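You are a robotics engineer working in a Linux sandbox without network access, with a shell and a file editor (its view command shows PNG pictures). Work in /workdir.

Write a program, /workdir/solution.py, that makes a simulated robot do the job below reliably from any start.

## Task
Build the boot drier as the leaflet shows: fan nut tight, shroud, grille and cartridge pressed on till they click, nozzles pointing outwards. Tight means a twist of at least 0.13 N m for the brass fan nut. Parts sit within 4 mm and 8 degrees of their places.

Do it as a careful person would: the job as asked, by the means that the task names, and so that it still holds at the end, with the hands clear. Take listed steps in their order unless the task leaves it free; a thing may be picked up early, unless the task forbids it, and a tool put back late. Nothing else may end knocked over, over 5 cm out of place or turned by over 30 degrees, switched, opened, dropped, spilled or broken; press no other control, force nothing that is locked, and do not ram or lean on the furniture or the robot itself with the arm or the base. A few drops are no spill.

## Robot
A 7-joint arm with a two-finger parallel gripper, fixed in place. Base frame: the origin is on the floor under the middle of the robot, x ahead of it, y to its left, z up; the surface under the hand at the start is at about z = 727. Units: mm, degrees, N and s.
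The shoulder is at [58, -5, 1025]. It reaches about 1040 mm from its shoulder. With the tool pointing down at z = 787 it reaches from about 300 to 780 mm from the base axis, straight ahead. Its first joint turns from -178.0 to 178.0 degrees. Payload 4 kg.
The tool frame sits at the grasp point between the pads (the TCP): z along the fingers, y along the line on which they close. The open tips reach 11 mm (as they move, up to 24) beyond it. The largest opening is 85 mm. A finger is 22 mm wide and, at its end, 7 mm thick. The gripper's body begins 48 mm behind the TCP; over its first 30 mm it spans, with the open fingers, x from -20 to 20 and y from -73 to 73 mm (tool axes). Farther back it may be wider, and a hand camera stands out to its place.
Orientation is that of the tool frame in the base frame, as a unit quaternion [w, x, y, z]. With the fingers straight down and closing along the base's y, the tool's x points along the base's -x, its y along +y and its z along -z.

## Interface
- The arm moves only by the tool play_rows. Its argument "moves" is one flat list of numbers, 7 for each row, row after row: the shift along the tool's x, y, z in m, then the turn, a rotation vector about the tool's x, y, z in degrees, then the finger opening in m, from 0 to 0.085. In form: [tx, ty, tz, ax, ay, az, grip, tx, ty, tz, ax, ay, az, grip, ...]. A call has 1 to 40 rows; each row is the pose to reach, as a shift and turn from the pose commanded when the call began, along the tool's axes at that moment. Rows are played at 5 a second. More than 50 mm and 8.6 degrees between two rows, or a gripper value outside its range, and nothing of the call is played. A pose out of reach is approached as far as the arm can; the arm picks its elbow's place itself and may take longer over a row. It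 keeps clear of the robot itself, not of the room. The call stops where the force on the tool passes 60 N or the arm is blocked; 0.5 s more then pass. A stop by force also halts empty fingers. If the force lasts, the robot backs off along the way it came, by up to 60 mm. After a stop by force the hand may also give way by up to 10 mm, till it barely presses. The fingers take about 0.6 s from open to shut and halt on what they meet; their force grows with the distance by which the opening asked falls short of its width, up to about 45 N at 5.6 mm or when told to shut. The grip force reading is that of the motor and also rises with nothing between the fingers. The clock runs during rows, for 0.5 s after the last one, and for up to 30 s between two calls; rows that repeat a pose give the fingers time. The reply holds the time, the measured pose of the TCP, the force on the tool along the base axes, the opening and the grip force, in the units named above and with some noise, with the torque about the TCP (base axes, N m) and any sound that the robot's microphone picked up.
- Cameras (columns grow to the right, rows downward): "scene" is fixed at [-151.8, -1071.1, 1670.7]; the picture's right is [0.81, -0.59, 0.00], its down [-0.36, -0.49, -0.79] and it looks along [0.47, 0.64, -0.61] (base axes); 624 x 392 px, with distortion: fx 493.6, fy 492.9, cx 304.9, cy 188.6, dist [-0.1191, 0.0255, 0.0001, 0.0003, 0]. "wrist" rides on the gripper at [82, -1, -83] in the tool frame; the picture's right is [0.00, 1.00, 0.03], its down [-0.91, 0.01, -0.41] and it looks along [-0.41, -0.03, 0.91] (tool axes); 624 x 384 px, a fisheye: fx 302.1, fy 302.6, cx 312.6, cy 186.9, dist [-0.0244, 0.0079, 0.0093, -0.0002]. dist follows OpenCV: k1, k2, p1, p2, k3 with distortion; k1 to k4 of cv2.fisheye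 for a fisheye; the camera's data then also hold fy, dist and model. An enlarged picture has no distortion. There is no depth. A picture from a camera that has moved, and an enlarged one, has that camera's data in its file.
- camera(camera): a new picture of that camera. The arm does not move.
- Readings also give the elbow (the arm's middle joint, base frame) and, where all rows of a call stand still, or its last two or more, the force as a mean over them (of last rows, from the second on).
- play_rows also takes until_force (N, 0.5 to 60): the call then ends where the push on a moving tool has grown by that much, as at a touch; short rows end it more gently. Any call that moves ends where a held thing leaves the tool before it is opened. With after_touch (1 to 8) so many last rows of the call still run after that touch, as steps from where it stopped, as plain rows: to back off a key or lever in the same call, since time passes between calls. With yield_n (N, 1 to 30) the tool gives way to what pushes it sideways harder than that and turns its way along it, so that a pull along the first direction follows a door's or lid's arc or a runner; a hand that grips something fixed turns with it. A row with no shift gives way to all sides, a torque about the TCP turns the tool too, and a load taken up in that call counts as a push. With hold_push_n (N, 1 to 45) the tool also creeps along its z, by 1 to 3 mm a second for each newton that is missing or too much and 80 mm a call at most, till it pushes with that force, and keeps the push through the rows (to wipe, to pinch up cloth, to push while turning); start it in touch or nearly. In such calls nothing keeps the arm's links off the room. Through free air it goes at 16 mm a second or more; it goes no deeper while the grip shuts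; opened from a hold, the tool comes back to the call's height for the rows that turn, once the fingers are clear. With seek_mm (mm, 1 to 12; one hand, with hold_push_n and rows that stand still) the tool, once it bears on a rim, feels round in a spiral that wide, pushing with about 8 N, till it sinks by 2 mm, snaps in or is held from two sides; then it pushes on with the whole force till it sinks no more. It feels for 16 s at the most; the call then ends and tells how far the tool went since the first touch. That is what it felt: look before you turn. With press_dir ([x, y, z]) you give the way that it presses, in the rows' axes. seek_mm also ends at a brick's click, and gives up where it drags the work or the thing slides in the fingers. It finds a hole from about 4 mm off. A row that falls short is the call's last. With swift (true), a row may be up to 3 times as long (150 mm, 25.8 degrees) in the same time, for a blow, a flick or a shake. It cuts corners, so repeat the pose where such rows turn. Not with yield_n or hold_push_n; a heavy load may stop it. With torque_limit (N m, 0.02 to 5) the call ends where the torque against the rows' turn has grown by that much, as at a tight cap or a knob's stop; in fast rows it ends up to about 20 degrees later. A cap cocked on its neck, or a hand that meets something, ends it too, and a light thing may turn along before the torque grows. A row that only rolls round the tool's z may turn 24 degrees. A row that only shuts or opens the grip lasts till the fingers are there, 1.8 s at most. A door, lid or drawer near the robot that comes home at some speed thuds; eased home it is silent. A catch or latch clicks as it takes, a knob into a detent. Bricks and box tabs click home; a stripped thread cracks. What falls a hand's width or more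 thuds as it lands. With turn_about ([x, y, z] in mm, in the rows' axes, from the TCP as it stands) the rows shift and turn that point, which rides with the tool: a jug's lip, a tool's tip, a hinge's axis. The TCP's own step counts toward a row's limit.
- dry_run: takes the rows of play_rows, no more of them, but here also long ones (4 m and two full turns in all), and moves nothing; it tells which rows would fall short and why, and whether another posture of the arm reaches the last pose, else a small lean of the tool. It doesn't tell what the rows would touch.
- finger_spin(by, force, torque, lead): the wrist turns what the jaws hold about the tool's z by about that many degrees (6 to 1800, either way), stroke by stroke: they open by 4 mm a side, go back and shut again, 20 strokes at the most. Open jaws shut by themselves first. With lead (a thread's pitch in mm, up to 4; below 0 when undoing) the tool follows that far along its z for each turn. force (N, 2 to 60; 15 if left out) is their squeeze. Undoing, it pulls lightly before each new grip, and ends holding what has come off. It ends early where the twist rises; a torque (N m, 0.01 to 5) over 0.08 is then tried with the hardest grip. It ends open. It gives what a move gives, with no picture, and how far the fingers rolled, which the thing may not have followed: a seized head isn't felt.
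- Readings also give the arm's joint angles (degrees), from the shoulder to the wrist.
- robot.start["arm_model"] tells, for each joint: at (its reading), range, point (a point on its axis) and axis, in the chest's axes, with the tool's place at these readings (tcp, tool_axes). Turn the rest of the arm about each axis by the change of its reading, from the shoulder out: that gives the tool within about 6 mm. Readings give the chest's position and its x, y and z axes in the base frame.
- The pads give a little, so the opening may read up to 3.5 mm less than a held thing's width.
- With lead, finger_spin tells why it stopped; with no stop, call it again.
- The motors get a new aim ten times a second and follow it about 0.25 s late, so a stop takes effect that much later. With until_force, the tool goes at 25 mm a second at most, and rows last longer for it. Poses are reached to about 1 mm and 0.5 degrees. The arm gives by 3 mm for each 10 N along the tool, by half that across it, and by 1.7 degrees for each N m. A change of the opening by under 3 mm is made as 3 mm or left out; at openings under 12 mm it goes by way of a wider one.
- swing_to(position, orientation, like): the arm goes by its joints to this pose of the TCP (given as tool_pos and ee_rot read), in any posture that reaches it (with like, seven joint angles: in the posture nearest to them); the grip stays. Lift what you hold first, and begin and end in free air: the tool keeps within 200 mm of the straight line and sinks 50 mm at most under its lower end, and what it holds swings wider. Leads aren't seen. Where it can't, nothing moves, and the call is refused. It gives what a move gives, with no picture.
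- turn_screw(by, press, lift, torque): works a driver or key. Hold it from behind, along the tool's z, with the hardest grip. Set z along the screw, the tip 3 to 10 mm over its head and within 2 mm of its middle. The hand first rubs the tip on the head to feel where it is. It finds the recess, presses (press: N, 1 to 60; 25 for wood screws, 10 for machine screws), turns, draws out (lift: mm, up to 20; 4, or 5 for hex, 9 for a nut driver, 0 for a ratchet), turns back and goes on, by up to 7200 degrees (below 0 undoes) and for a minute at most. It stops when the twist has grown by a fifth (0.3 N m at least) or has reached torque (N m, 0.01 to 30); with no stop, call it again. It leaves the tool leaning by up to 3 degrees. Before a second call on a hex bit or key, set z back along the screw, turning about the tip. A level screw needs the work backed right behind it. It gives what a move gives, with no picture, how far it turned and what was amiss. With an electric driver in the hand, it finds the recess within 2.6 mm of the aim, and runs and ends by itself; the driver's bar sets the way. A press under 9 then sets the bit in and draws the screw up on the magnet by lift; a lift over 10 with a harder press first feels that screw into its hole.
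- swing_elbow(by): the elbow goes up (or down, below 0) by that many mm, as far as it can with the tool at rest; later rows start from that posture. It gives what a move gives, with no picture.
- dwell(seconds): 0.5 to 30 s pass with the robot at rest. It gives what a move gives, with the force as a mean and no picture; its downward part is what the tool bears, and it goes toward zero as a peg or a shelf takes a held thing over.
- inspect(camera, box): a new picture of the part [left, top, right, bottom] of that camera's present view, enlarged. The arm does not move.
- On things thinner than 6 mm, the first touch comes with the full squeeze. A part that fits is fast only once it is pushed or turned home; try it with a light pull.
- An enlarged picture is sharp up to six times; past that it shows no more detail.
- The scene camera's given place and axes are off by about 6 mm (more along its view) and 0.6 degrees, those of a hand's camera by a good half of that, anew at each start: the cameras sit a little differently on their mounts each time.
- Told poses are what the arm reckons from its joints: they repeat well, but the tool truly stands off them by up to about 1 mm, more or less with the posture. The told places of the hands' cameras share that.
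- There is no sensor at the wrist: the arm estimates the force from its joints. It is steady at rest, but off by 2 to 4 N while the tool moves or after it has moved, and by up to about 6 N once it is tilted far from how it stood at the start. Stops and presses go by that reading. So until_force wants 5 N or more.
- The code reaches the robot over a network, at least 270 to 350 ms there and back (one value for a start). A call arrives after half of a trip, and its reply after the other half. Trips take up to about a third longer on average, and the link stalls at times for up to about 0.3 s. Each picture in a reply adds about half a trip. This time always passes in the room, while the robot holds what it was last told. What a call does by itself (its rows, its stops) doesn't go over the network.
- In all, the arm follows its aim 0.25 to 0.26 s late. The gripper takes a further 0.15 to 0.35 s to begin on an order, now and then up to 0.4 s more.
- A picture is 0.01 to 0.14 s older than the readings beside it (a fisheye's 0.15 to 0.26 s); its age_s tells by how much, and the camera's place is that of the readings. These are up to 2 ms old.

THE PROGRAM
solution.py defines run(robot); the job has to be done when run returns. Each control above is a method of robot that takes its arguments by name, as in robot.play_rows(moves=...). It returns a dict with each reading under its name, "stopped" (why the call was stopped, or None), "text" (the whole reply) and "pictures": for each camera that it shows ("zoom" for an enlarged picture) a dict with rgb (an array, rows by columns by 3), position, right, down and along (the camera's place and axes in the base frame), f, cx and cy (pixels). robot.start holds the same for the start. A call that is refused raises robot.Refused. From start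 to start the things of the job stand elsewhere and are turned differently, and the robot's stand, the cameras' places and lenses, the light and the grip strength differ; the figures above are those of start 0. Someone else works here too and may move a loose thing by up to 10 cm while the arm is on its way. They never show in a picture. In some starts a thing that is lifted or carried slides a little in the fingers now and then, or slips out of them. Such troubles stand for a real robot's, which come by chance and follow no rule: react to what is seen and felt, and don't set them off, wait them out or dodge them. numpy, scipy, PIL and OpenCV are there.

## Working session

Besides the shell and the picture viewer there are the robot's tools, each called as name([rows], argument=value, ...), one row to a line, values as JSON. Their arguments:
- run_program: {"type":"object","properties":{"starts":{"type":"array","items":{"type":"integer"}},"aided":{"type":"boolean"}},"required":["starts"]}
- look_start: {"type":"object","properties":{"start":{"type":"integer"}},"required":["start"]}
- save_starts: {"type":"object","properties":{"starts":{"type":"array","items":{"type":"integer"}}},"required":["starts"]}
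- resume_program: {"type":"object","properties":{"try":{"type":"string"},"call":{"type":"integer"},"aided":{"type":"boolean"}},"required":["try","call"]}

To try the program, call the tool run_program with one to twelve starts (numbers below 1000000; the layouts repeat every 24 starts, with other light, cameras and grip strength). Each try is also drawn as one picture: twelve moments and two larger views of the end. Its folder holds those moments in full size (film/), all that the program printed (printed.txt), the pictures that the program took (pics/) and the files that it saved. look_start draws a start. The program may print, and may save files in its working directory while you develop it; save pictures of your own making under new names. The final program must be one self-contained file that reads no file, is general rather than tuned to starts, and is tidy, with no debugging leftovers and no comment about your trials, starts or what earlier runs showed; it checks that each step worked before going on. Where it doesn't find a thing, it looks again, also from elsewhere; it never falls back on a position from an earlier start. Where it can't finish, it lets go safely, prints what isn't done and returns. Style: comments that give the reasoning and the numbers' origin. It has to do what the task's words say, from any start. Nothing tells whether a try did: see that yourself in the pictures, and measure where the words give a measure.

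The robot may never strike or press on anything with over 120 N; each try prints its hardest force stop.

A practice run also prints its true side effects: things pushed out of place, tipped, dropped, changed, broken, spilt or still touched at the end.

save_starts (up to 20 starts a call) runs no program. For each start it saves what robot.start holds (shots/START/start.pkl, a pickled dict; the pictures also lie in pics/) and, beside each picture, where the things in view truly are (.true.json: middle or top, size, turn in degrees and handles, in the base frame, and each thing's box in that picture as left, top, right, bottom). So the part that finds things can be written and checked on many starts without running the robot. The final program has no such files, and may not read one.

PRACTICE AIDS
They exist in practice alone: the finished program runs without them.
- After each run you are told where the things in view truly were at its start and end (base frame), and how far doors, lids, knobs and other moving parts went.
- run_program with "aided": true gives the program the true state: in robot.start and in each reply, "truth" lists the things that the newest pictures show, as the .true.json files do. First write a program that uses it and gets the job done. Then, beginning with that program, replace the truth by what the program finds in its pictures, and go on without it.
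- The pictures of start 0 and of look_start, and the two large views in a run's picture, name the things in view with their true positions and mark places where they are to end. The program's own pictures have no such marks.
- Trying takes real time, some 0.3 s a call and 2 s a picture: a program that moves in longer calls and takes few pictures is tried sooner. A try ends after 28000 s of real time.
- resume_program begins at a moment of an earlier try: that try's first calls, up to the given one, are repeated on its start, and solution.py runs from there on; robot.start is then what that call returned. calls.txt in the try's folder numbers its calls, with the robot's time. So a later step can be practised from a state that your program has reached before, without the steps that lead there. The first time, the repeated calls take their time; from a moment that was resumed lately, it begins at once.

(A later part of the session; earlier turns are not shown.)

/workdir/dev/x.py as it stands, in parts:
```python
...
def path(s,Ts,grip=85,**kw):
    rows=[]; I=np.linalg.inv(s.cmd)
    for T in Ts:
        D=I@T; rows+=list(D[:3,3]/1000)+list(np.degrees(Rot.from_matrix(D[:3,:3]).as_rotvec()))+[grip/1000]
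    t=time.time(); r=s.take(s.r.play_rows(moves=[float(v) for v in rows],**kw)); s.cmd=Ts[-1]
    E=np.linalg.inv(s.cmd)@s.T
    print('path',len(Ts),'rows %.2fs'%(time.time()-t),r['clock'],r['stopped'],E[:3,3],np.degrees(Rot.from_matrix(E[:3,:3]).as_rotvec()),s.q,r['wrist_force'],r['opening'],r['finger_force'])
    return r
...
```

run_program(starts=[0])

```text
start 0: the program ran to its end; ended at 176 s after 87 calls; force stops 0; side effects: none; picture: runs/006_start0/film.png
truly, at the start (base frame, mm): boot drier base middle [602.0, -201.0, 787.0], turned -95.0 degrees; grey drip dish middle [500.0, 166.0, 747.0], turned -141.0 degrees; long white duct middle [759.0, 21.0, 785.0], turned 178.0 degrees; short yellow duct middle [550.0, 351.0, 743.0], turned 87.0 degrees; orange nozzle middle [649.0, -565.0, 756.0], turned -159.0 degrees; grey drip dish middle [516.0, 15.0, 747.0], turned -136.0 degrees; long white duct middle [671.0, 111.0, 797.0], turned 87.0 degrees; short yellow duct middle [609.0, 236.0, 775.0], turned -38.0 degrees; orange nozzle middle [519.0, -508.0, 756.0], turned -138.0 degrees; grey drip dish middle [373.0, 225.0, 746.0], turned -131.0 degrees; long white duct middle [598.0, 45.0, 797.0], turned 87.0 degrees; orange nozzle middle [491.0, -465.0, 789.0], turned -93.0 degrees; grey drip dish middle [378.0, 80.0, 747.0], turned 64.0 degrees; long white duct middle [601.0, 115.0, 797.0], turned 87.0 degrees; orange nozzle middle [343.0, -449.0, 756.0], turned 125.0 degrees; black fan rotor middle [409.0, -133.0, 752.0], turned -113.0 degrees
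truly, at the end (base frame, mm): boot drier base middle [602.0, -201.0, 787.0], turned -95.0 degrees; grey drip dish middle [500.0, 166.0, 747.0], turned -141.0 degrees; long white duct middle [759.0, 21.0, 785.0], turned 178.0 degrees; short yellow duct middle [550.0, 351.0, 743.0], turned 87.0 degrees; orange nozzle middle [649.0, -565.0, 756.0], turned -159.0 degrees; grey drip dish middle [516.0, 15.0, 747.0], turned -136.0 degrees; long white duct middle [671.0, 111.0, 797.0], turned 87.0 degrees; short yellow duct middle [609.0, 236.0, 775.0], turned -38.0 degrees; orange nozzle middle [519.0, -508.0, 756.0], turned -138.0 degrees; grey drip dish middle [373.0, 225.0, 746.0], turned -131.0 degrees; long white duct middle [598.0, 45.0, 797.0], turned 87.0 degrees; orange nozzle middle [491.0, -465.0, 789.0], turned -93.0 degrees; grey drip dish middle [378.0, 80.0, 747.0], turned 64.0 degrees; long white duct middle [601.0, 115.0, 797.0], turned 87.0 degrees; orange nozzle middle [343.0, -449.0, 756.0], turned 125.0 degrees; black fan rotor middle [409.0, -133.0, 752.0], turned -113.0 degrees
.9] 85.3 0.1
zoom white [249, 79, 375, 205] 1405.1 314.9 536.3 (624, 624, 3)
plan [-13.39  17.23   0.    85.12  -0.    77.65  13.39]
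path 19 rows 2.29s 155.0 None [-0.4  0.3 -0.2] [ 0.11  0.11 -0.11] [-9.8, 17.0, 5.4, 85.3, -1.7, 77.7, 15.3] [-3.2, -1.3, 0.4] 85.3 0.0
plan [ -62.11   44.93    0.     59.89  -20.26   70.   -101.77]
path 21 rows 2.30s 160.1 None [-0.44  0.34  0.19] [-0.07  0.1   0.22] [-46.2, 47.7, 36.3, 60.7, -46.7, 79.1, -88.4] [-4.3, 0.0, 0.6] 85.3 0.1
zoom nozzle [242, 72, 381, 211] 1259.4 317.2 518.3 (624, 624, 3)
not ok [ -41.54   73.6     0.      0.      8.9   118.97 -145.  ]
not ok [-53.06  72.19   0.     0.    -6.65 115.68 -39.41]
not ok [-38.96  75.16   0.     0.    14.36 119.86  44.49]
not ok [-47.3   65.69   0.    10.29  -0.   104.02 137.3 ]
plan [-71.92  50.73   0.    48.96 -20.24  78.14 -94.25]
path 3 rows 0.72s 162.0 None [0.23 0.15 0.16] [-0.11  0.1  -0.  ] [-59.3, 53.0, 35.1, 49.7, -47.3, 86.1, -82.8] [-1.1, -1.3, 0.3] 85.3 0.0
zoom cart [277, 107, 346, 177] 2327.8 320.7 666.5 (624, 624, 3)
not ok [ -49.64   73.73    0.      0.     10.73  117.51 -136.33]
not ok [-61.39  72.81   0.     0.    -5.3  115.9  -30.57]
not ok [-46.74  75.21   0.     0.    16.36 117.8   52.76]
not ok [-56.52  70.53   0.     0.    -0.   109.47 146.52]
plan [ -61.52   67.37    0.     13.57  -18.94   92.35 -110.38]
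path 4 rows 0.87s 164.2 None [0.15 0.92 0.62] [-0.2   0.09  0.13] [-57.9, 67.3, 32.7, 14.7, -49.8, 94.9, -106.8] [-1.9, 0.1, 0.4] 85.3 0.1
zoom grille [263, 94, 358, 190] 1884.9 325.7 604.5 (624, 624, 3)
not ok [ -43.33   75.63    0.      0.      9.16  116.69 -143.43]
not ok [-53.62  74.5    0.     0.    -6.45 113.44 -38.53]
not ok [-40.95  76.97   0.     0.    14.65 117.61  46.11]
not ok [-48.62  72.77   0.     0.    -0.   107.23 138.62]
plan [ -62.59   36.2     0.     70.26  -20.51   68.63 -100.69]
path 5 rows 1.04s 167.3 None [ 0.33 -1.23 -0.3 ] [-0.18 -0.13  0.13] [-43.3, 39.5, 37.9, 70.8, -44.2, 78.2, -85.9] [-1.3, -0.4, -0.2] 85.3 0.0
zoom nozzleup [243, 71, 382, 211] 1258.3 312.4 520.4 (624, 624, 3)
not ok [ -40.48   70.27    0.      0.      8.95  122.41 -145.56]
not ok [-52.78  68.59   0.     0.    -6.91 119.22 -40.19]
not ok [-37.78  72.02   0.     0.    14.5  123.17  44.12]
plan [-46.53  50.33   0.    37.17  -0.    92.51 136.53]
path 32 rows 3.20s 175.9 None [-0.09 -0.72 -0.8 ] [ 0.08 -0.08  0.08] [-48.3, 50.4, -5.5, 37.1, 4.4, 92.6, 134.8] [-0.5, -1.0, 1.7] 85.3 0.1
zoom nozzleup [244, 71, 383, 210] 1259.4 307.6 522.6 (624, 624, 3)
```

```bash
cd /workdir; cat > dev/show.py <<'EOF'
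import pickle,sys,cv2,numpy as np
def montage(ims,nc,out,size=None):
    if size: ims=[cv2.resize(i,None,fx=size/max(i.shape[:2]),fy=size/max(i.shape[:2]),interpolation=cv2.INTER_AREA) for i in ims]
    h=max(i.shape[0] for i in ims); w=max(i.shape[1] for i in ims)
    W=np.zeros((h*((len(ims)+nc-1)//nc),w*nc,3),np.uint8)
    for k,i in enumerate(ims): W[h*(k//nc):h*(k//nc)+i.shape[0],w*(k%nc):w*(k%nc)+i.shape[1]]=i
    cv2.imwrite(out,W[...,::-1])
def lab(im,t):
    im=np.ascontiguousarray(im).copy(); cv2.putText(im,str(t),(5,28),0,1,(255,255,0),2); return im
EOF
python3 - <<'EOF'
import sys; sys.path.insert(0,'/workdir/dev')
from show import *
L=pickle.load(open('/workdir/runs/006_start0/log.pkl','rb'))
print([(i,l[0]) for i,l in enumerate(L)])
montage([lab(L[i][3]['rgb'],i) for i in (0,1,2,3,16,17)],3,'/workdir/v/a.png')
montage([lab(L[i][3]['rgb'],i) for i in range(19,len(L))],7,'/workdir/v/b.png',270)
EOF
```

```text
[(0, 'over'), (1, 'base'), (2, 'ring'), (3, 'sock'), (4, 'base'), (5, 'ring'), (6, 'sock'), (7, 'base'), (8, 'ring'), (9, 'sock'), (10, 'base'), (11, 'ring'), (12, 'sock'), (13, 'base'), (14, 'ring'), (15, 'sock'), (16, 'base'), (17, 'ring'), (18, 'sock'), (19, 'rotor'), (20, 'rotor'), (21, 'rotor'), (22, 'rotor'), (23, 'shroud'), (24, 'shroud'), (25, 'shroud'), (26, 'filter'), (27, 'filter'), (28, 'filter'), (29, 'filter'), (30, 'nut'), (31, 'nut'), (32, 'nut'), (33, 'nut'), (34, 'dish'), (35, 'dish'), (36, 'dish'), (37, 'dish'), (38, 'yellow'), (39, 'yellow'), (40, 'yellow'), (41, 'yellow'), (42, 'white'), (43, 'white'), (44, 'nozzle'), (45, 'cart'), (46, 'grille'), (47, 'nozzleup'), (48, 'nozzleup')]
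```

View /workdir/v/a.png

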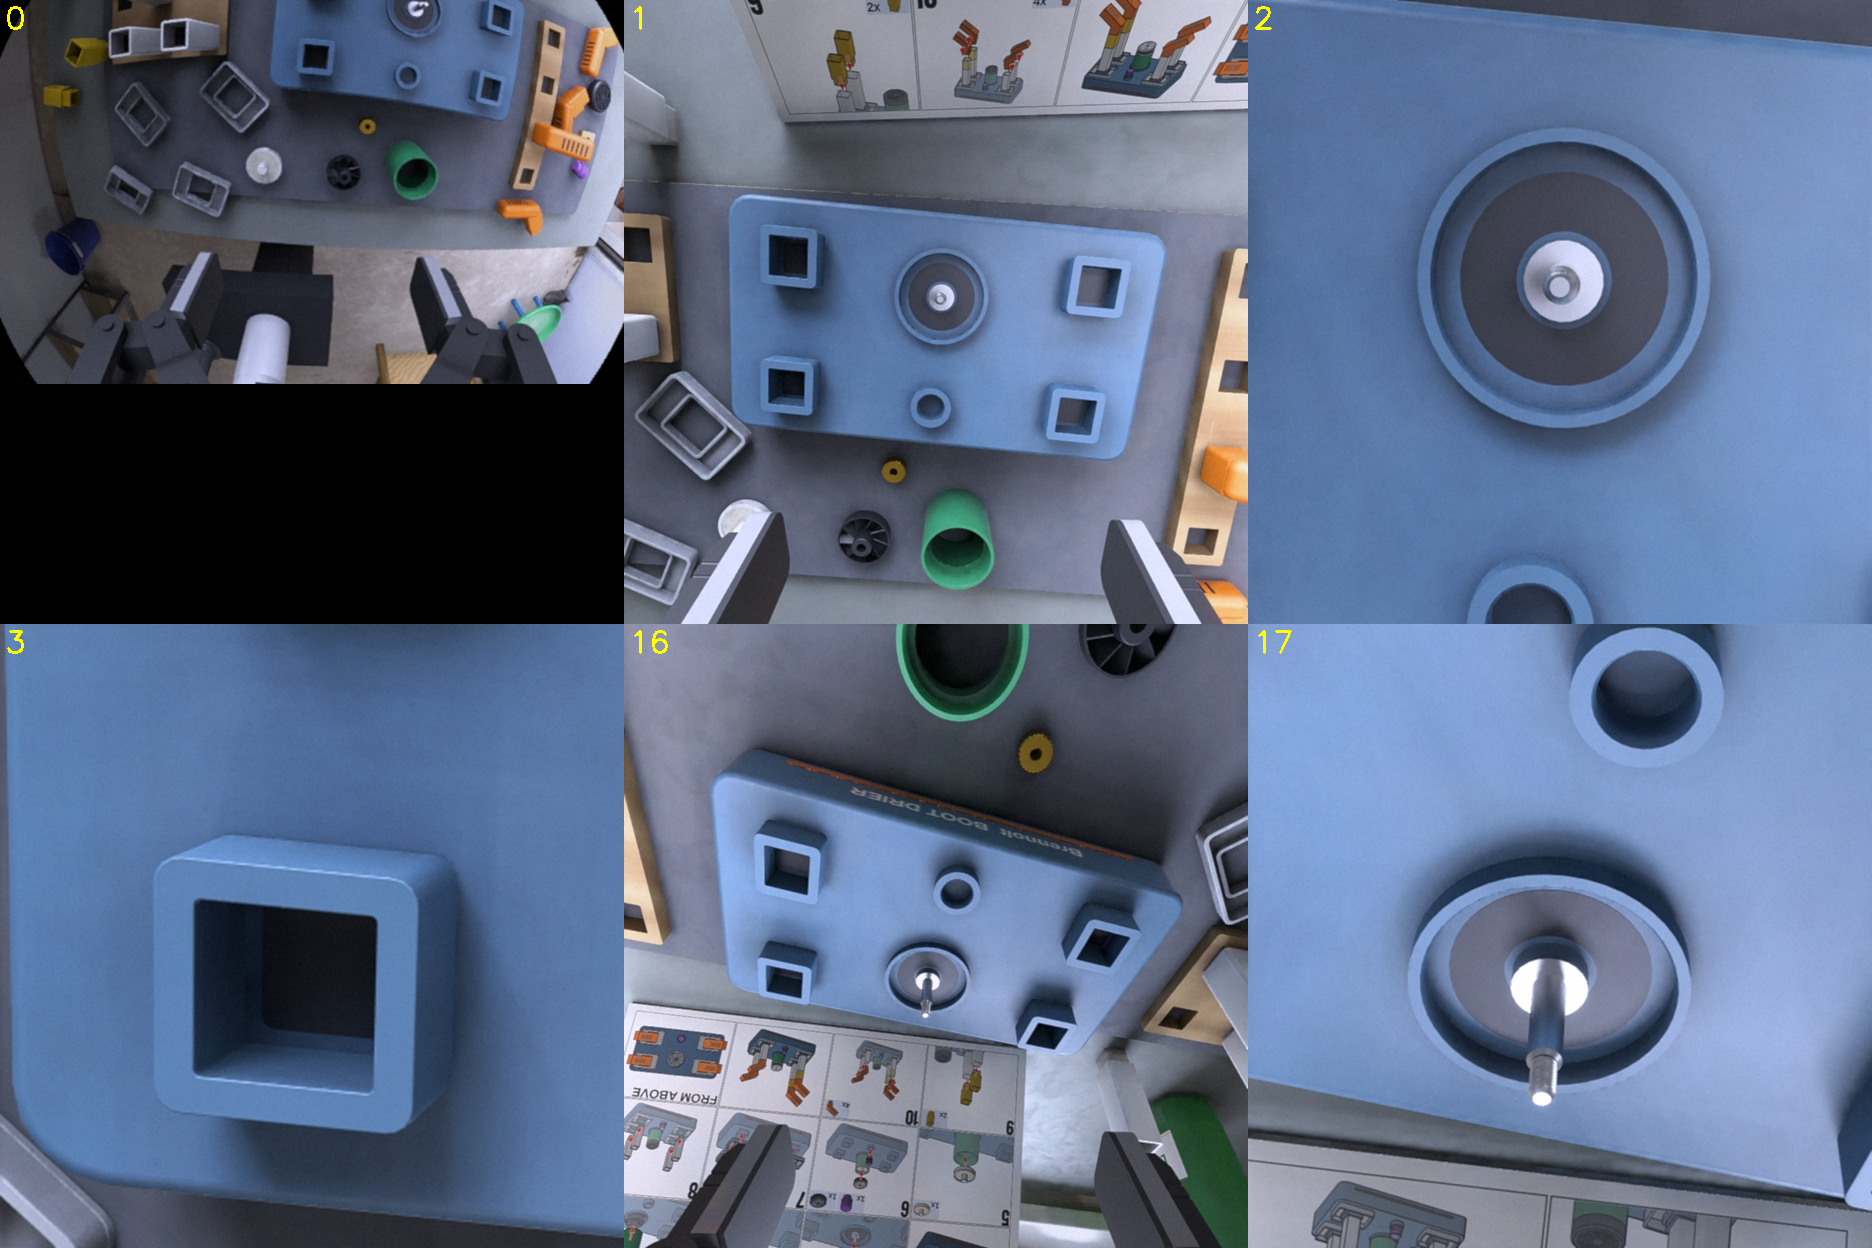

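View /workdir/v/b.png

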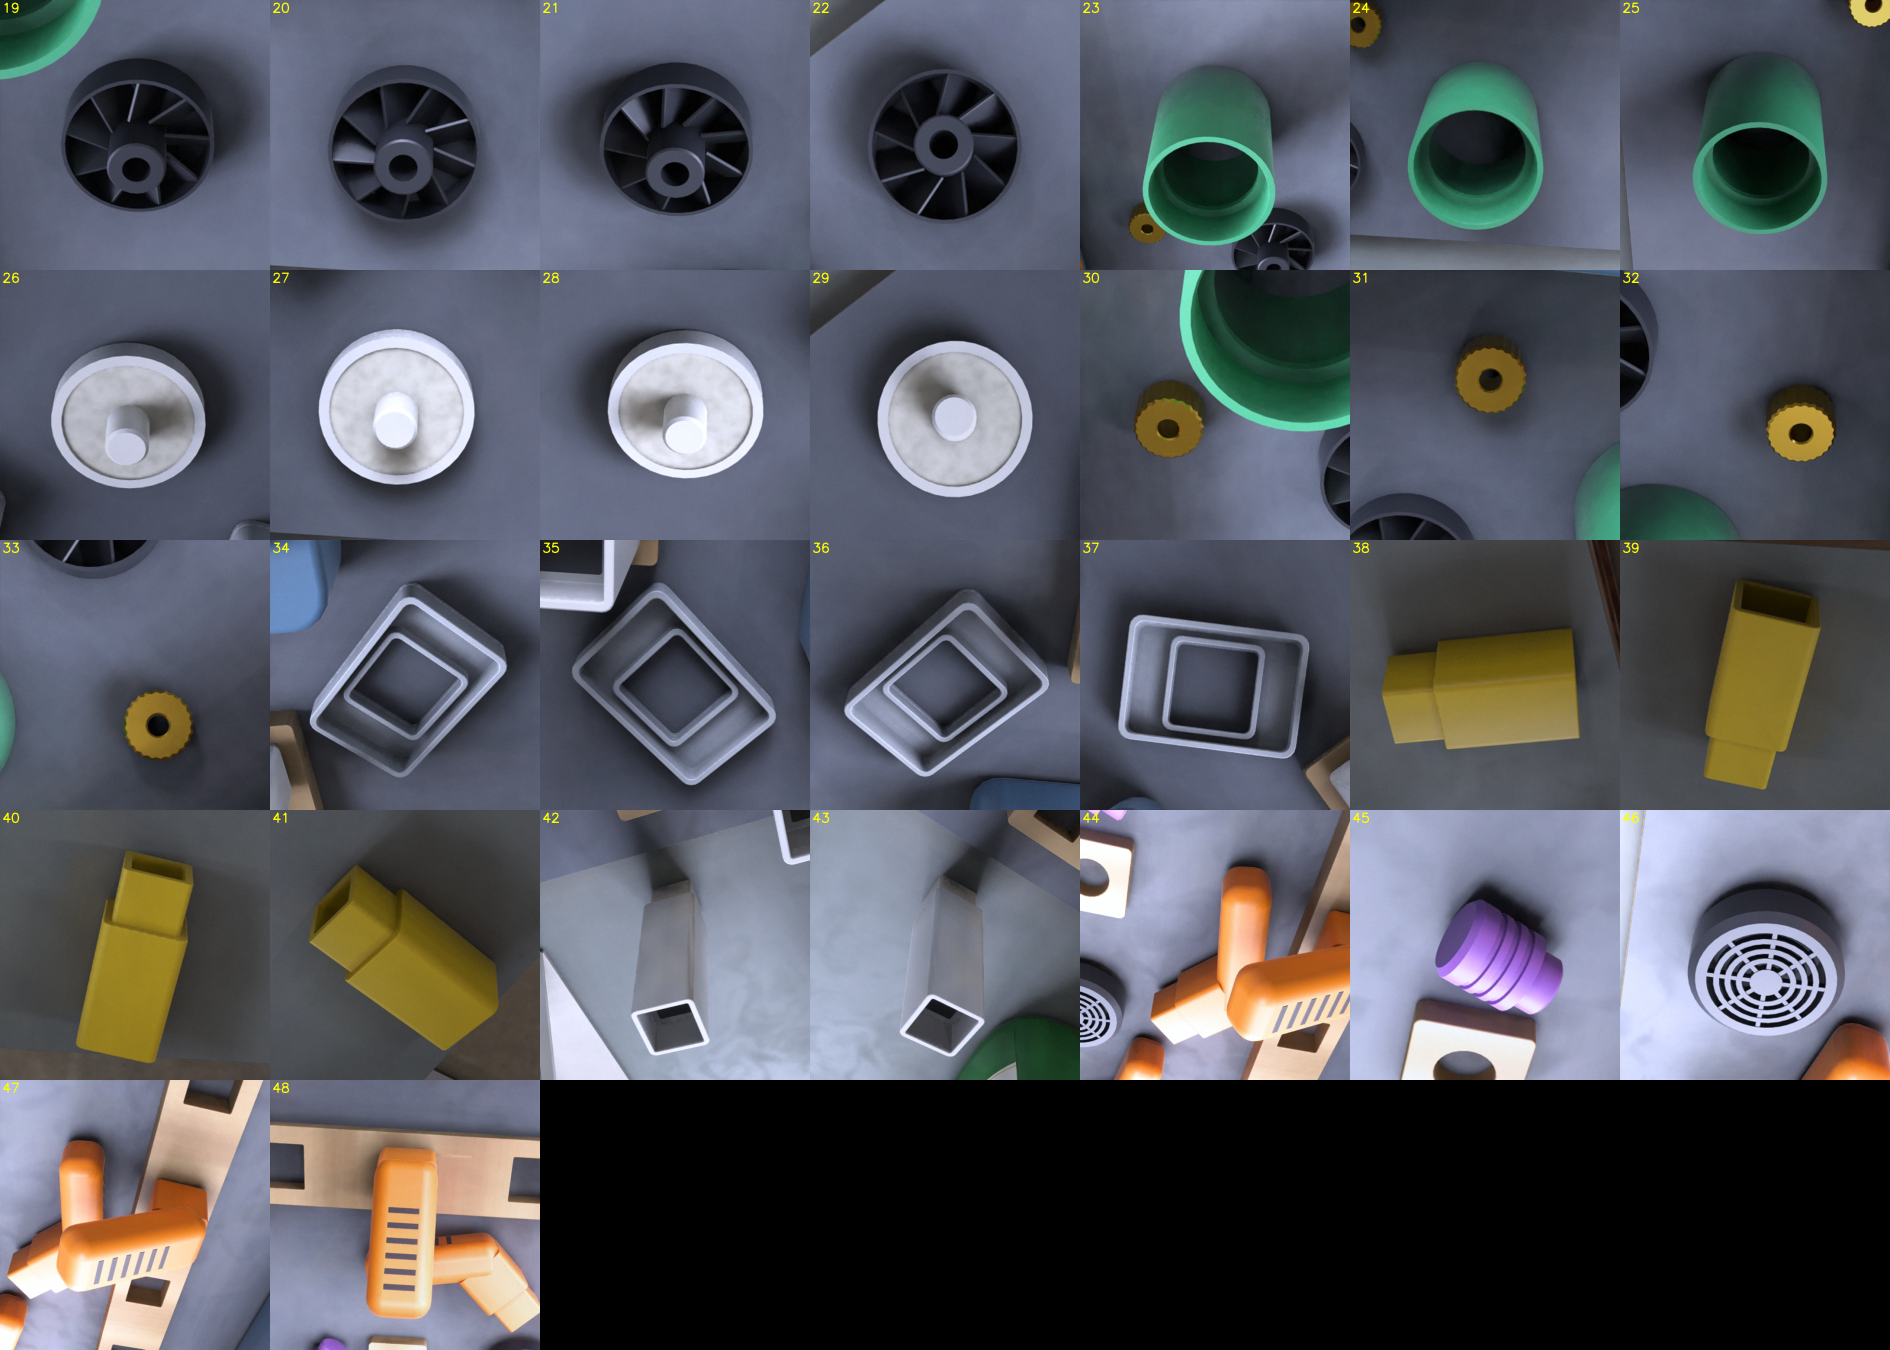

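```bash
cd /workdir; mkdir -p src; cat > src/a_geometry.py <<'EOF'
import itertools

import cv2
import numpy as np
from scipy import ndimage
from scipy.spatial.transform import Rotation

# ---------------------------------------------------------------------------
# Geometry. Lengths are in mm, angles in degrees, poses are 4 x 4 matrices.
# ---------------------------------------------------------------------------

UP = np.array([0.0, 0.0, 1.0])


def unit(v):
    v = np.asarray(v, float)
    return v / np.maximum(np.linalg.norm(v, axis=-1, keepdims=True), 1e-9)


def pose(axes=np.eye(3), place=(0, 0, 0)):
    T = np.eye(4)
    T[:3, :3], T[:3, 3] = axes, place
    return T


def shift(x=0.0, y=0.0, z=0.0):
    return pose(place=(x, y, z))


def turn(x=0.0, y=0.0, z=0.0):
    """The pose that turns by a rotation vector."""
    return pose(cv2.Rodrigues(np.radians([x, y, z]))[0])


def turn_about(point, vector):
    return shift(*point) @ turn(*vector) @ shift(*-np.asarray(point, float))


def inverse(T):
    return pose(T[:3, :3].T, -T[:3, :3].T @ T[:3, 3])


def apply(T, points):
    return np.asarray(points, float) @ T[:3, :3].T + T[:3, 3]


def rotation_vector(T):
    return np.degrees(Rotation.from_matrix(T[:3, :3]).as_rotvec())


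def angle_between(a, b):
    return np.degrees(np.arccos(np.clip(np.sum(unit(a) * unit(b), -1), -1, 1)))


def gap(A, B):
    """Distance and angle between two poses."""
    cosine = (np.trace(A[:3, :3].T @ B[:3, :3]) - 1) / 2
    return np.linalg.norm(A[:3, 3] - B[:3, 3]), np.degrees(np.arccos(np.clip(cosine, -1, 1)))


def aligning(a, b):
    """The shortest rotation vector that takes direction a to direction b."""
    return unit(np.cross(a, b)) * angle_between(a, b)


def blend(A, B, share):
    D = inverse(A) @ B
    return A @ shift(*D[:3, 3] * share) @ turn(*rotation_vector(D) * share)


def outline(half, corner, step):
    """Evenly spaced points and their tangents round a rectangle with rounded corners."""
    angles = np.radians(np.linspace(0, 90, 31))
    arcs = [np.multiply(sign, np.subtract(half, corner))
            + corner * np.c_[np.cos(angles + k * np.pi / 2), np.sin(angles + k * np.pi / 2)]
            for k, sign in enumerate(((1, 1), (-1, 1), (-1, -1), (1, -1)))]
    line = np.vstack(arcs + [arcs[0][:1]])
    run = np.r_[0, np.cumsum(np.linalg.norm(np.diff(line, axis=0), axis=1))]
    count = 4 * max(3, round(run[-1] / step / 4))

    def at(s):
        s = s % run[-1]
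        return np.c_[np.interp(s, run, line[:, 0]), np.interp(s, run, line[:, 1]), np.zeros(len(s))]

    s = (np.arange(count) + 0.5) * run[-1] / count
    return at(s), unit(at(s + 0.3) - at(s - 0.3))


def spaced(low, high, step):
    count = max(1, round((high - low) / step))
    return low + (np.arange(count) + 0.5) * (high - low) / count


class Solid:
    """A prism along z whose section is a rectangle with rounded corners (at most a circle).

    It may have a bore of the same kind right through it. A soft one has all its edges rounded.
    `rims` names the edges that show in a picture: T and B are the outer ones at the top and the
    bottom, t and b those of the bore, S is the outline of the sides.
    """

    def __init__(self, size, low, high, corner=0.0, bore=0.0, bore_corner=0.0, rims='TBStb',
                 frame=np.eye(4), soft=False):
        self.half = np.r_[np.broadcast_to(size, 2), high - low] / 2
        self.corner, self.bore, self.bore_corner = corner, bore / 2, bore_corner
        self.rims, self.soft = rims, soft
        self.frame = frame @ shift(z=(low + high) / 2)
        self.into = inverse(self.frame)

    def own_distance(self, p):
        """Signed distance to the surface, for points in the solid's own frame."""
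        def beyond(u, v):
            return np.hypot(np.maximum(u, 0), np.maximum(v, 0)) + np.minimum(np.maximum(u, v), 0)

        x, y, z = np.abs(p[..., 0]), np.abs(p[..., 1]), np.abs(p[..., 2])
        core = beyond(x - self.half[0] + self.corner, y - self.half[1] + self.corner)
        if self.soft:
            return beyond(core, z - self.half[2] + self.corner) - self.corner
        side = core - self.corner
        if self.bore:
            inner = self.bore - self.bore_corner
            side = np.maximum(side, self.bore_corner - beyond(x - inner, y - inner))
        return beyond(side, z - self.half[2])

    def hides(self, points, eye, depth):
        """Which lines of sight from the points to the eye run more than `depth` into the solid."""
        p, eye = apply(self.into, points), apply(self.into, eye)
        way = unit(eye - p) + 1e-9
        half = self.half - depth
        a, b = (-half - p) / way, (half - p) / way
        enter = np.maximum(np.minimum(a, b).max(1), 0)
        leave = np.minimum(np.maximum(a, b).min(1), np.linalg.norm(eye - p, axis=1))
        hidden = leave > enter
        if hidden.any() and (self.corner or self.bore):
            i = np.flatnonzero(hidden)
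            s = enter[i, None] + (leave - enter)[i, None] * spaced(0, 1, 1 / (32 if self.bore else 10))
            hidden[i] = self.own_distance(p[i, None] + s[..., None] * way[i, None]).min(1) < -depth
        return hidden

    def edges(self, step):
        """Rows of point, tangent and radius: a rounded edge shows that far beside its axis."""
        rows = []
        for letter in '' if self.soft else self.rims.replace('S', ''):
            if letter in 'TB':
                p, t = outline(self.half[:2], self.corner, step)
            elif self.bore:
                p, t = outline((self.bore, self.bore), self.bore_corner, step)
            else:
                continue
            p[:, 2] = self.half[2] if letter in 'Tt' else -self.half[2]
            rows.append(np.c_[p, t, np.zeros(len(p))])
        core = self.half - self.corner * np.array([1, 1, self.soft])
        for axis in ((0, 1, 2) if self.soft else (2,)) if 'S' in self.rims else ():
            ends = [{-c, c} for c in core.round(6)]
            ends[axis] = spaced(-core[axis], core[axis], step)
            for sign in (1, -1) if self.corner else (1,):
                rows.append([[*p, *np.eye(3)[axis] * sign, self.corner] for p in itertools.product(*ends)])
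        rows = np.vstack(rows) if rows else np.zeros((0, 7))
        return np.c_[apply(self.frame, rows[:, :3]), rows[:, 3:6] @ self.frame[:3, :3].T, rows[:, 6]]

    def skin(self, step):
        """Points on the outer surface."""
        ring = outline(self.half[:2], self.corner, step)[0]
        levels = np.linspace(-1, 1, int(2 * self.half[2] / step) + 2) * self.half[2]
        face = np.array(list(itertools.product(spaced(-self.half[0], self.half[0], step),
                                               spaced(-self.half[1], self.half[1], step), levels[[0, -1]])))
        p = np.vstack([ring + z * UP for z in levels] + [face[self.own_distance(face) < 0.01]])
        if self.soft:
            core = np.clip(p, self.corner - self.half, self.half - self.corner)
            p = core + self.corner * unit(p - core)
        return apply(self.frame, p)


def cylinder(diameter, low, high, bore=0.0, **more):
    return Solid(diameter, low, high, diameter / 2, bore, bore / 2, **more)


class Shape:
    """A rigid union of solids."""

    def __init__(self, solids, step=3.0):
        self.solids = solids
        self.edges = np.vstack([s.edges(step) for s in solids])
        skin = np.vstack([s.skin(2 * step) for s in solids])
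        self.skin = skin[self.distance(skin) > -0.3]
        self.middle = (self.skin.min(0) + self.skin.max(0)) / 2
        self.radius = np.linalg.norm(self.skin - self.middle, axis=1).max()

    def distance(self, points):
        return np.min([s.own_distance(apply(s.into, points)) for s in self.solids], 0)

    def hides(self, points, eye, depth=0.3):
        return np.any([s.hides(points, eye, depth) for s in self.solids], 0)

    def contour(self, eye):
        """Points and tangents of the edges that an eye sees, all in the shape's frame."""
        p, t, radius = self.edges[:, :3], self.edges[:, 3:6], self.edges[:, 6:]
        sight = eye - p
        sight -= t * np.sum(sight * t, 1, keepdims=True)
        across = np.linalg.norm(sight, axis=1, keepdims=True)
        sine = np.minimum(radius / np.maximum(across, 1e-6), 1)
        p = p + radius * (np.cross(t, unit(sight)) * np.sqrt(1 - sine ** 2) + unit(sight) * sine)
        # An edge that is seen nearly end on has no direction in the picture.
        seen = (np.linalg.norm(np.cross(t, unit(eye - p)), axis=1) > 0.15) & ~self.hides(p, eye)
        return p[seen], t[seen]
EOF
cat > dev/meas.py <<'EOF'
import sys; sys.path.insert(0,'/workdir/dev'); 
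exec(open('/workdir/src/a_geometry.py').read())
from show import *
from scipy.optimize import least_squares
from scipy.spatial import cKDTree
np.set_printoptions(precision=2,suppress=True,linewidth=170)
class V:
    def __init__(s,z,T=None):
        A=np.c_[z['right'],z['down'],z['along']]; u,_,vt=np.linalg.svd(A)
        s.C0=pose(u@vt,z['position']); s.C=s.C0.copy(); s.f=z['f']; s.c=np.array([z['cx'],z['cy']]); s.rgb=z['rgb']; s.T=T
        s.im=cv2.GaussianBlur(z['rgb'].astype(np.float32),(0,0),0.8); s.off=np.zeros(2)
    def proj(s,p):
        c=apply(inverse(s.C),p); return c[...,:2]/c[...,2:]*s.f+s.c+s.off
    def cont(s,shape,T):
        p,t=shape.contour(apply(inverse(T),s.C[:3,3])); p=apply(T,p); t=t@T[:3,:3].T
        u=s.proj(p); d=unit(s.proj(p+t*0.1)-u); return u,np.c_[-d[:,1],d[:,0]]
    def search(s,u,n,R,thr=2.0):
        h,w=s.im.shape[:2]
        k=np.arange(-R-1,R+1.01,0.5); t=np.c_[n[:,1],-n[:,0]]
        pr=0
        for a in (-2,0,2):
            g=(u[:,None]+n[:,None]*k[None,:,None]+a*t[:,None]).astype(np.float32)
            pr=pr+cv2.remap(s.im,g[...,0],g[...,1],cv2.INTER_LINEAR,borderMode=cv2.BORDER_REPLICATE)/3
        G=np.linalg.norm(pr[:,2:]-pr[:,:-2],axis=2); k=k[1:-1]
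        pk=(G[:,1:-1]>=G[:,2:])&(G[:,1:-1]>G[:,:-2])
        sc=np.where(pk,np.sqrt(G[:,1:-1])*np.exp(-0.7*(k[1:-1]/R)**2),0); j=sc.argmax(1)+1; i=np.arange(len(u))
        a,b,c=G[i,j-1],G[i,j],G[i,j+1]; off=k[j]+0.25*(c-a)/np.maximum(2*b-a-c,1e-6)
        ok=(b>thr)&(sc.max(1)>0)&(u>3).all(1)&(u<[w-4,h-4]).all(1)
        return (u+n*off[:,None])[ok],n[ok]
    def draw(s,items):
        im=cv2.resize(s.rgb,None,fx=2,fy=2,interpolation=cv2.INTER_CUBIC)
        for shape,T in items:
            for p in s.cont(shape,T)[0]: cv2.circle(im,tuple(np.round((p*2+.5)*8).astype(int).tolist()),14,(255,0,0),-1,cv2.LINE_AA,3)
        return im
def bundle(build,x0,sig,views,ranges,verbose=True):
    """build(dict)->sets cameras, returns per-view list of (shape,T)"""
    keys=[k for k in x0 if sig.get(k,sig['*'])>0]; x=dict(x0); S=np.array([sig.get(k,sig['*']) for k in keys])
    for R in ranges:
        items=build(x); obs=[]
        for v,it in zip(views,items):
            u,n=map(np.vstack,zip(*[v.cont(*a) for a in it])); mm=np.linalg.norm(apply(it[0][1],it[0][0].middle)-v.C[:3,3])/v.f
            obs.append(v.search(u,n,max(1.5,R/mm))+(mm,))
        def res(x):
            out=[]
            for v,it,(o,on,mm) in zip(views,build(x),obs):
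                u,n=map(np.vstack,zip(*[v.cont(*a) for a in it]))
                j=cKDTree(np.c_[u,n*8/mm]).query(np.c_[o,on*8/mm])[1]
                out.append(np.sum((o-u[j])*unit(n[j]+on),1)*mm)
            return np.concatenate(out)
        mm=np.concatenate([np.full(len(o[0]),o[2]) for o in obs])
        r=res(x); J=[]
        for k in keys:
            J.append(np.clip((res({**x,k:x[k]+0.01})-r)/0.01,-1e9,1e9))
        J=np.array(J).T; bad=(np.abs(J)>12).any(1); d=np.zeros(len(keys)); s0=np.hypot(0.08,0.3*mm)
        for _ in range(10):
            e=r+J@d; w=(~bad)/(1+(e/np.maximum(R/4,s0))**2)**2/s0**2/10
            H=J.T@(J*w[:,None])+np.diag(1/S**2)
            d=-np.linalg.solve(H,J.T@(w*r)+np.array([x[k]-x0[k] for k in keys])/S**2)
        for k,a in zip(keys,d): x[k]+=a
    build(x)
    if verbose:
        print('n',len(r),'med %.3f'%np.median(np.abs(e)))
        print(', '.join('%s=%.2f(%.2f)'%(k,x[k],s) for k,s in zip(keys,np.sqrt(np.diag(np.linalg.inv(H)))) if not k.startswith('_')))
    return x
def six(x,p): return shift(x[p+'x'],x[p+'y'],x[p+'z'])@turn(x[p+'a'],x[p+'b'],x[p+'c'])
def z6(p): return {p+k:0. for k in 'xyzabc'}
def s6(p,a,b): return {p+k:(a if k in 'xyz' else b) for k in 'xyzabc'}
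def tri(vs,us):
    A=0;b=0
    for v,u in zip(vs,us):
        d=unit(v.C[:3,:3]@np.r_[(np.array(u)-v.c)/v.f,1]); P=np.eye(3)-np.outer(d,d); A=A+P; b=b+P@v.C[:3,3]
    return np.linalg.solve(A,b)
def bp(v,u,z):
    d=v.C[:3,:3]@np.r_[(np.array(u)-v.c)/v.f,1]; return v.C[:3,3]+d*(z-v.C[2,3])/d[2]
EOF
cat > dev/m1.py <<'EOF'
from meas import *
L=pickle.load(open('/workdir/runs/006_start0/log.pkl','rb')); W=[V(l[3],l[1]) for l in L]
B=shift(602,-201,739)@turn(z=-95); I=inverse(B)
print('tip',apply(I,tri([W[2],W[17]],[(1560-1248,285),(1542-1248,1098-624)])))
print('collar',apply(I,tri([W[2],W[17]],[(1563-1248,281),(1549-1248,985-624)])))
print('ring',apply(I,tri([W[2],W[17]],[(1563-1248,278),(1548-1248,984-624)])))
print('disc',apply(I,tri([W[2],W[17]],[(1564-1248,279),(1550-1248,970-624)])))
print('cart',apply(I,tri([W[1],W[17]],[(930-624,408),(1646-1248,699-624)])))
print('sock',apply(I,tri([W[3],W[16]],[(285,995-624),(1107-624,943-624)])))
for u in ((193,900),(378,917),(373,1095),(155,980),(417,1000)): print(apply(I,bp(W[3],(u[0],u[1]-624),739+70)))
for u in ((1418,278),(1431,278),(1461,278),(1517,278),(1524,280),(1563,278)): print(apply(I,bp(W[2],(u[0]-1248,u[1]),739+56)))
for v in W[1:8]: print((inverse(v.T)@v.C)[:3,3], rotation_vector(inverse(v.T)@v.C))
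EOF
cd dev; python3 m1.py
```

```text
tip [  0.62  25.56 100.64]
collar [ 0.64 25.31 64.2 ]
ring [ 0.67 25.93 63.15]
disc [ 0.66 25.58 58.52]
cart [  0.26 -51.85  70.01]
sock [-102.73  -46.16   74.08]
[-117.5   -34.69   70.  ]
[-91.07 -34.54  70.  ]
[-91.23 -60.82  70.  ]
[-122.97  -46.89   70.  ]
[-85.2  -46.08  70.  ]
[-33.17  22.51  56.  ]
[-30.25  22.78  56.  ]
[-23.52  23.41  56.  ]
[-10.96  24.59  56.  ]
[-9.36 24.3  56.  ]
[-0.67 25.55 56.  ]
[ 81.58  -0.05 -82.71] [-17.76 -20.47  88.02]
[ 81.59   0.05 -82.81] [-17.76 -20.46  88.02]
[ 81.59   0.05 -82.81] [-17.77 -20.47  88.02]
[ 81.35   0.21 -82.31] [-17.76 -20.47  88.07]
[ 81.36   0.21 -82.41] [-17.78 -20.46  88.09]
[ 81.37   0.21 -82.51] [-17.78 -20.46  88.09]
[ 81.27   0.54 -82.79] [-17.76 -20.39  88.2 ]
```

```bash
cd /workdir/dev; cat > m1.py <<'EOF'
from meas import *
import functools
L=pickle.load(open('/workdir/runs/006_start0/log.pkl','rb')); W=[V(l[3],l[1]) for l in L]
B=shift(602,-201,739)@turn(z=-95)
idx=list(range(1,19))
G=dict(sx=104,sy=46,so=38,si=26.4,sz=72,top=52,fy=26,ro=65,ri=59,rz=61,cy=-52,co=28,ci=20,cz=68,cold=17,colz=62,shd=8,shz=86,tip=96,td=6)
@functools.lru_cache(4)
def shp(t):
    g=dict(zip(G,t))
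    S=[Solid((310,170),0,g['top'],16,rims='S')]
    S+=[Solid(g['so'],g['top'],g['sz'],4,g['si'],1,rims='TtSB',frame=shift(a*g['sx'],b*g['sy'])) for a in (1,-1) for b in (1,-1)]
    F=shift(0,g['fy'])
    S+=[cylinder(g['ro'],g['top'],g['rz'],g['ri'],rims='TtB',frame=F),cylinder(g['co'],g['top'],g['cz'],g['ci'],rims='TtS',frame=shift(0,g['cy']))]
    S+=[cylinder(g['cold'],g['top'],g['colz'],rims='T',frame=F),cylinder(g['shd'],g['colz'],g['shz'],rims='TS',frame=F),cylinder(g['td'],g['shz'],g['tip'],rims='TS',frame=F)]
    return Shape(S,2.5)
def build(x):
    s=shp(tuple(x[k] for k in G)); out=[]
    for i in idx:
        v=W[i]; v.C=v.C0@six(x,'c')@six(x,'_%d'%((i-1)//3)); v.off=np.array([x['u'],x['v']]); out.append([(s,B@six(x,'b'))])
    return out
x={**G,**z6('c'),**z6('b'),'u':-.5,'v':-.5}; sig={'*':3,**s6('c',3,.4),**s6('b',1,.5),'bz':0.3,'u':1,'v':1}
for k in range(6): x.update(z6('_%d'%k)); sig.update(s6('_%d'%k,.5,0))
x=bundle(build,x,sig,[W[i] for i in idx],[3,2,1.5,1,1,.6,.5])
print({k:round(v,2) for k,v in x.items() if k[0]=='_' and v})
it=build(x); pickle.dump(x,open('m1.pkl','wb'))
montage([W[i].draw(it[0]) for i in (3,17)],2,'/workdir/v/a.png',900)
EOF
time python3 m1.py | sed 's/np.float64//g'
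```

```text
Traceback (most recent call last):
  File "/workdir/dev/m1.py", line 23, in <module>
    x=bundle(build,x,sig,[W[i] for i in idx],[3,2,1.5,1,1,.6,.5])
  File "/workdir/dev/meas.py", line 39, in bundle
    items=build(x); obs=[]
  File "/workdir/dev/m1.py", line 17, in build
    s=shp(tuple(x[k] for k in G)); out=[]
  File "/workdir/dev/m1.py", line 15, in shp
    return Shape(S,2.5)
  File "<string>", line 184, in __init__
  File "<string>", line 164, in skin
ValueError: Number of samples, -8, must be non-negative.

real	0m0.589s
user	0m0.536s
sys	0m0.259s
```

View /workdir/v/a.png

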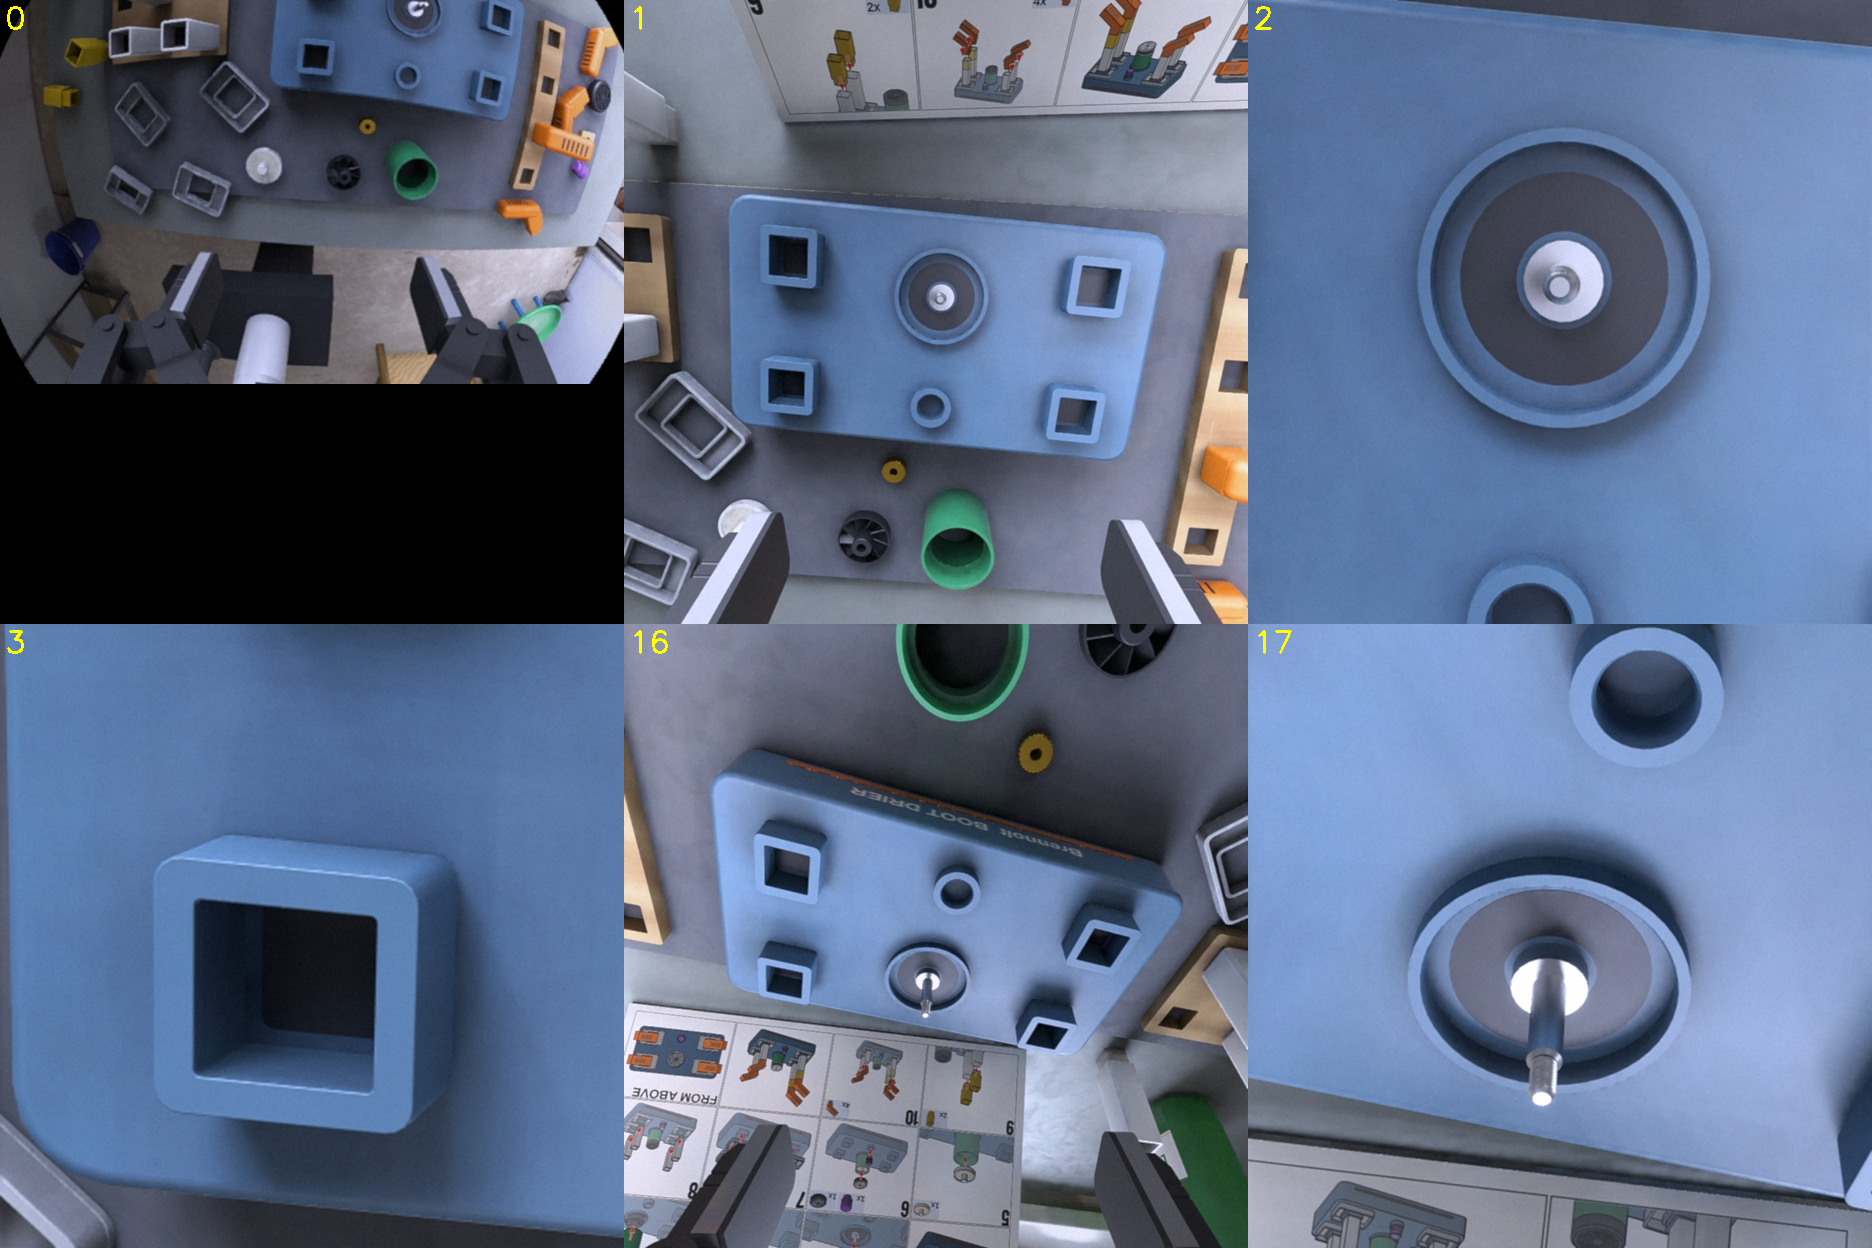

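```bash
cd /workdir/dev; sed -i "s/six(x,'c')/six(x,'h')/; s/z6('c')/z6('h')/; s/s6('c'/s6('h'/; s/'u':-.5,/'hz':3.5,'u':-.5,/" m1.py; time python3 m1.py | sed 's/np.float64//g'
```

```text
n 5762 med 0.236
sx=102.51(0.17), sy=46.20(0.08), so=36.35(0.07), si=25.25(0.06), sz=72.48(0.90), top=51.75(0.90), fy=24.41(0.06), ro=61.10(0.12), ri=59.59(0.12), rz=63.41(0.90), cy=-50.96(0.11), co=28.36(0.09), ci=20.10(0.13), cz=69.58(0.90), cold=17.18(0.13), colz=64.83(0.91), shd=7.11(0.10), shz=88.12(0.94), tip=95.06(0.92), td=7.13(0.11), hx=-0.18(0.45), hy=0.03(0.50), hz=7.75(0.93), ha=0.14(0.04), hb=0.05(0.10), hc=0.25(0.18), bx=0.64(0.21), by=0.48(0.23), bz=0.08(0.30), ba=0.06(0.05), bb=-0.09(0.05), bc=-0.36(0.20), u=-0.43(0.07), v=-0.44(0.07)
{'_0x': (-1.11), '_0y': (-0.62), '_0z': (-0.78), '_1x': (0.14), '_1y': (0.65), '_1z': (0.29), '_2x': (-0.02), '_2y': (0.24), '_2z': (0.56), '_3x': (0.92), '_3y': (0.13), '_3z': (-0.29), '_4x': (-0.64), '_4y': (-0.01), '_4z': (1.26), '_5x': (0.7), '_5y': (-0.39), '_5z': (-0.92)}
real	0m27.622s
user	0m28.308s
sys	0m0.278s
```

```bash
cd /workdir/dev; sed -i "s/^G=dict.*/G=dict(sx=104,sy=46,so=37.4,si=26,sz=70,top=50,fy=26,ro=63.6,ri=58,rz=58,cy=-52,co=28,ci=20,cz=65,cold=17,colz=60,shd=8,shz=86,tip=96,td=6)/; s/'hz':3.5/'hz':4.5/; s/\[3,2,1.5,1,1,.6,.5\]/[1.5,1.5,1.2,1,1,1,.6,.5]/; s/for i in (3,17)\],2,'\/workdir\/v\/a.png',900/for i in (4,6,17)],3,'\/workdir\/v\/a.png',624/" m1.py; time python3 m1.py | sed 's/np.float64//g'
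```

```text
n 5267 med 0.306
sx=104.54(0.18), sy=46.38(0.09), so=36.90(0.08), si=25.71(0.08), sz=70.88(0.90), top=49.40(0.90), fy=26.14(0.07), ro=63.18(0.13), ri=59.02(0.13), rz=58.49(0.90), cy=-51.89(0.11), co=28.00(0.12), ci=20.43(0.15), cz=65.74(0.91), cold=17.90(0.12), colz=59.76(0.92), shd=8.32(0.10), shz=84.08(0.92), tip=95.25(0.92), td=6.17(0.11), hx=-0.39(0.49), hy=0.35(0.52), hz=3.74(0.95), ha=0.06(0.05), hb=0.15(0.11), hc=0.00(0.20), bx=-0.02(0.21), by=0.06(0.23), bz=-0.01(0.30), ba=0.16(0.06), bb=0.21(0.05), bc=-0.15(0.22), u=-0.43(0.08), v=-0.60(0.08)
{'_0x': (0.24), '_0y': (0.28), '_0z': (0.11), '_1x': (0.0), '_1y': (-0.55), '_1z': (0.46), '_2x': (-0.06), '_2y': (-0.06), '_2z': (-0.67), '_3x': (0.33), '_3y': (-0.08), '_3z': (-0.05), '_4x': (-0.74), '_4y': (-0.25), '_4z': (0.87), '_5x': (0.22), '_5y': (0.67), '_5z': (-0.74)}
real	0m36.281s
user	0m36.557s
sys	0m0.281s
```

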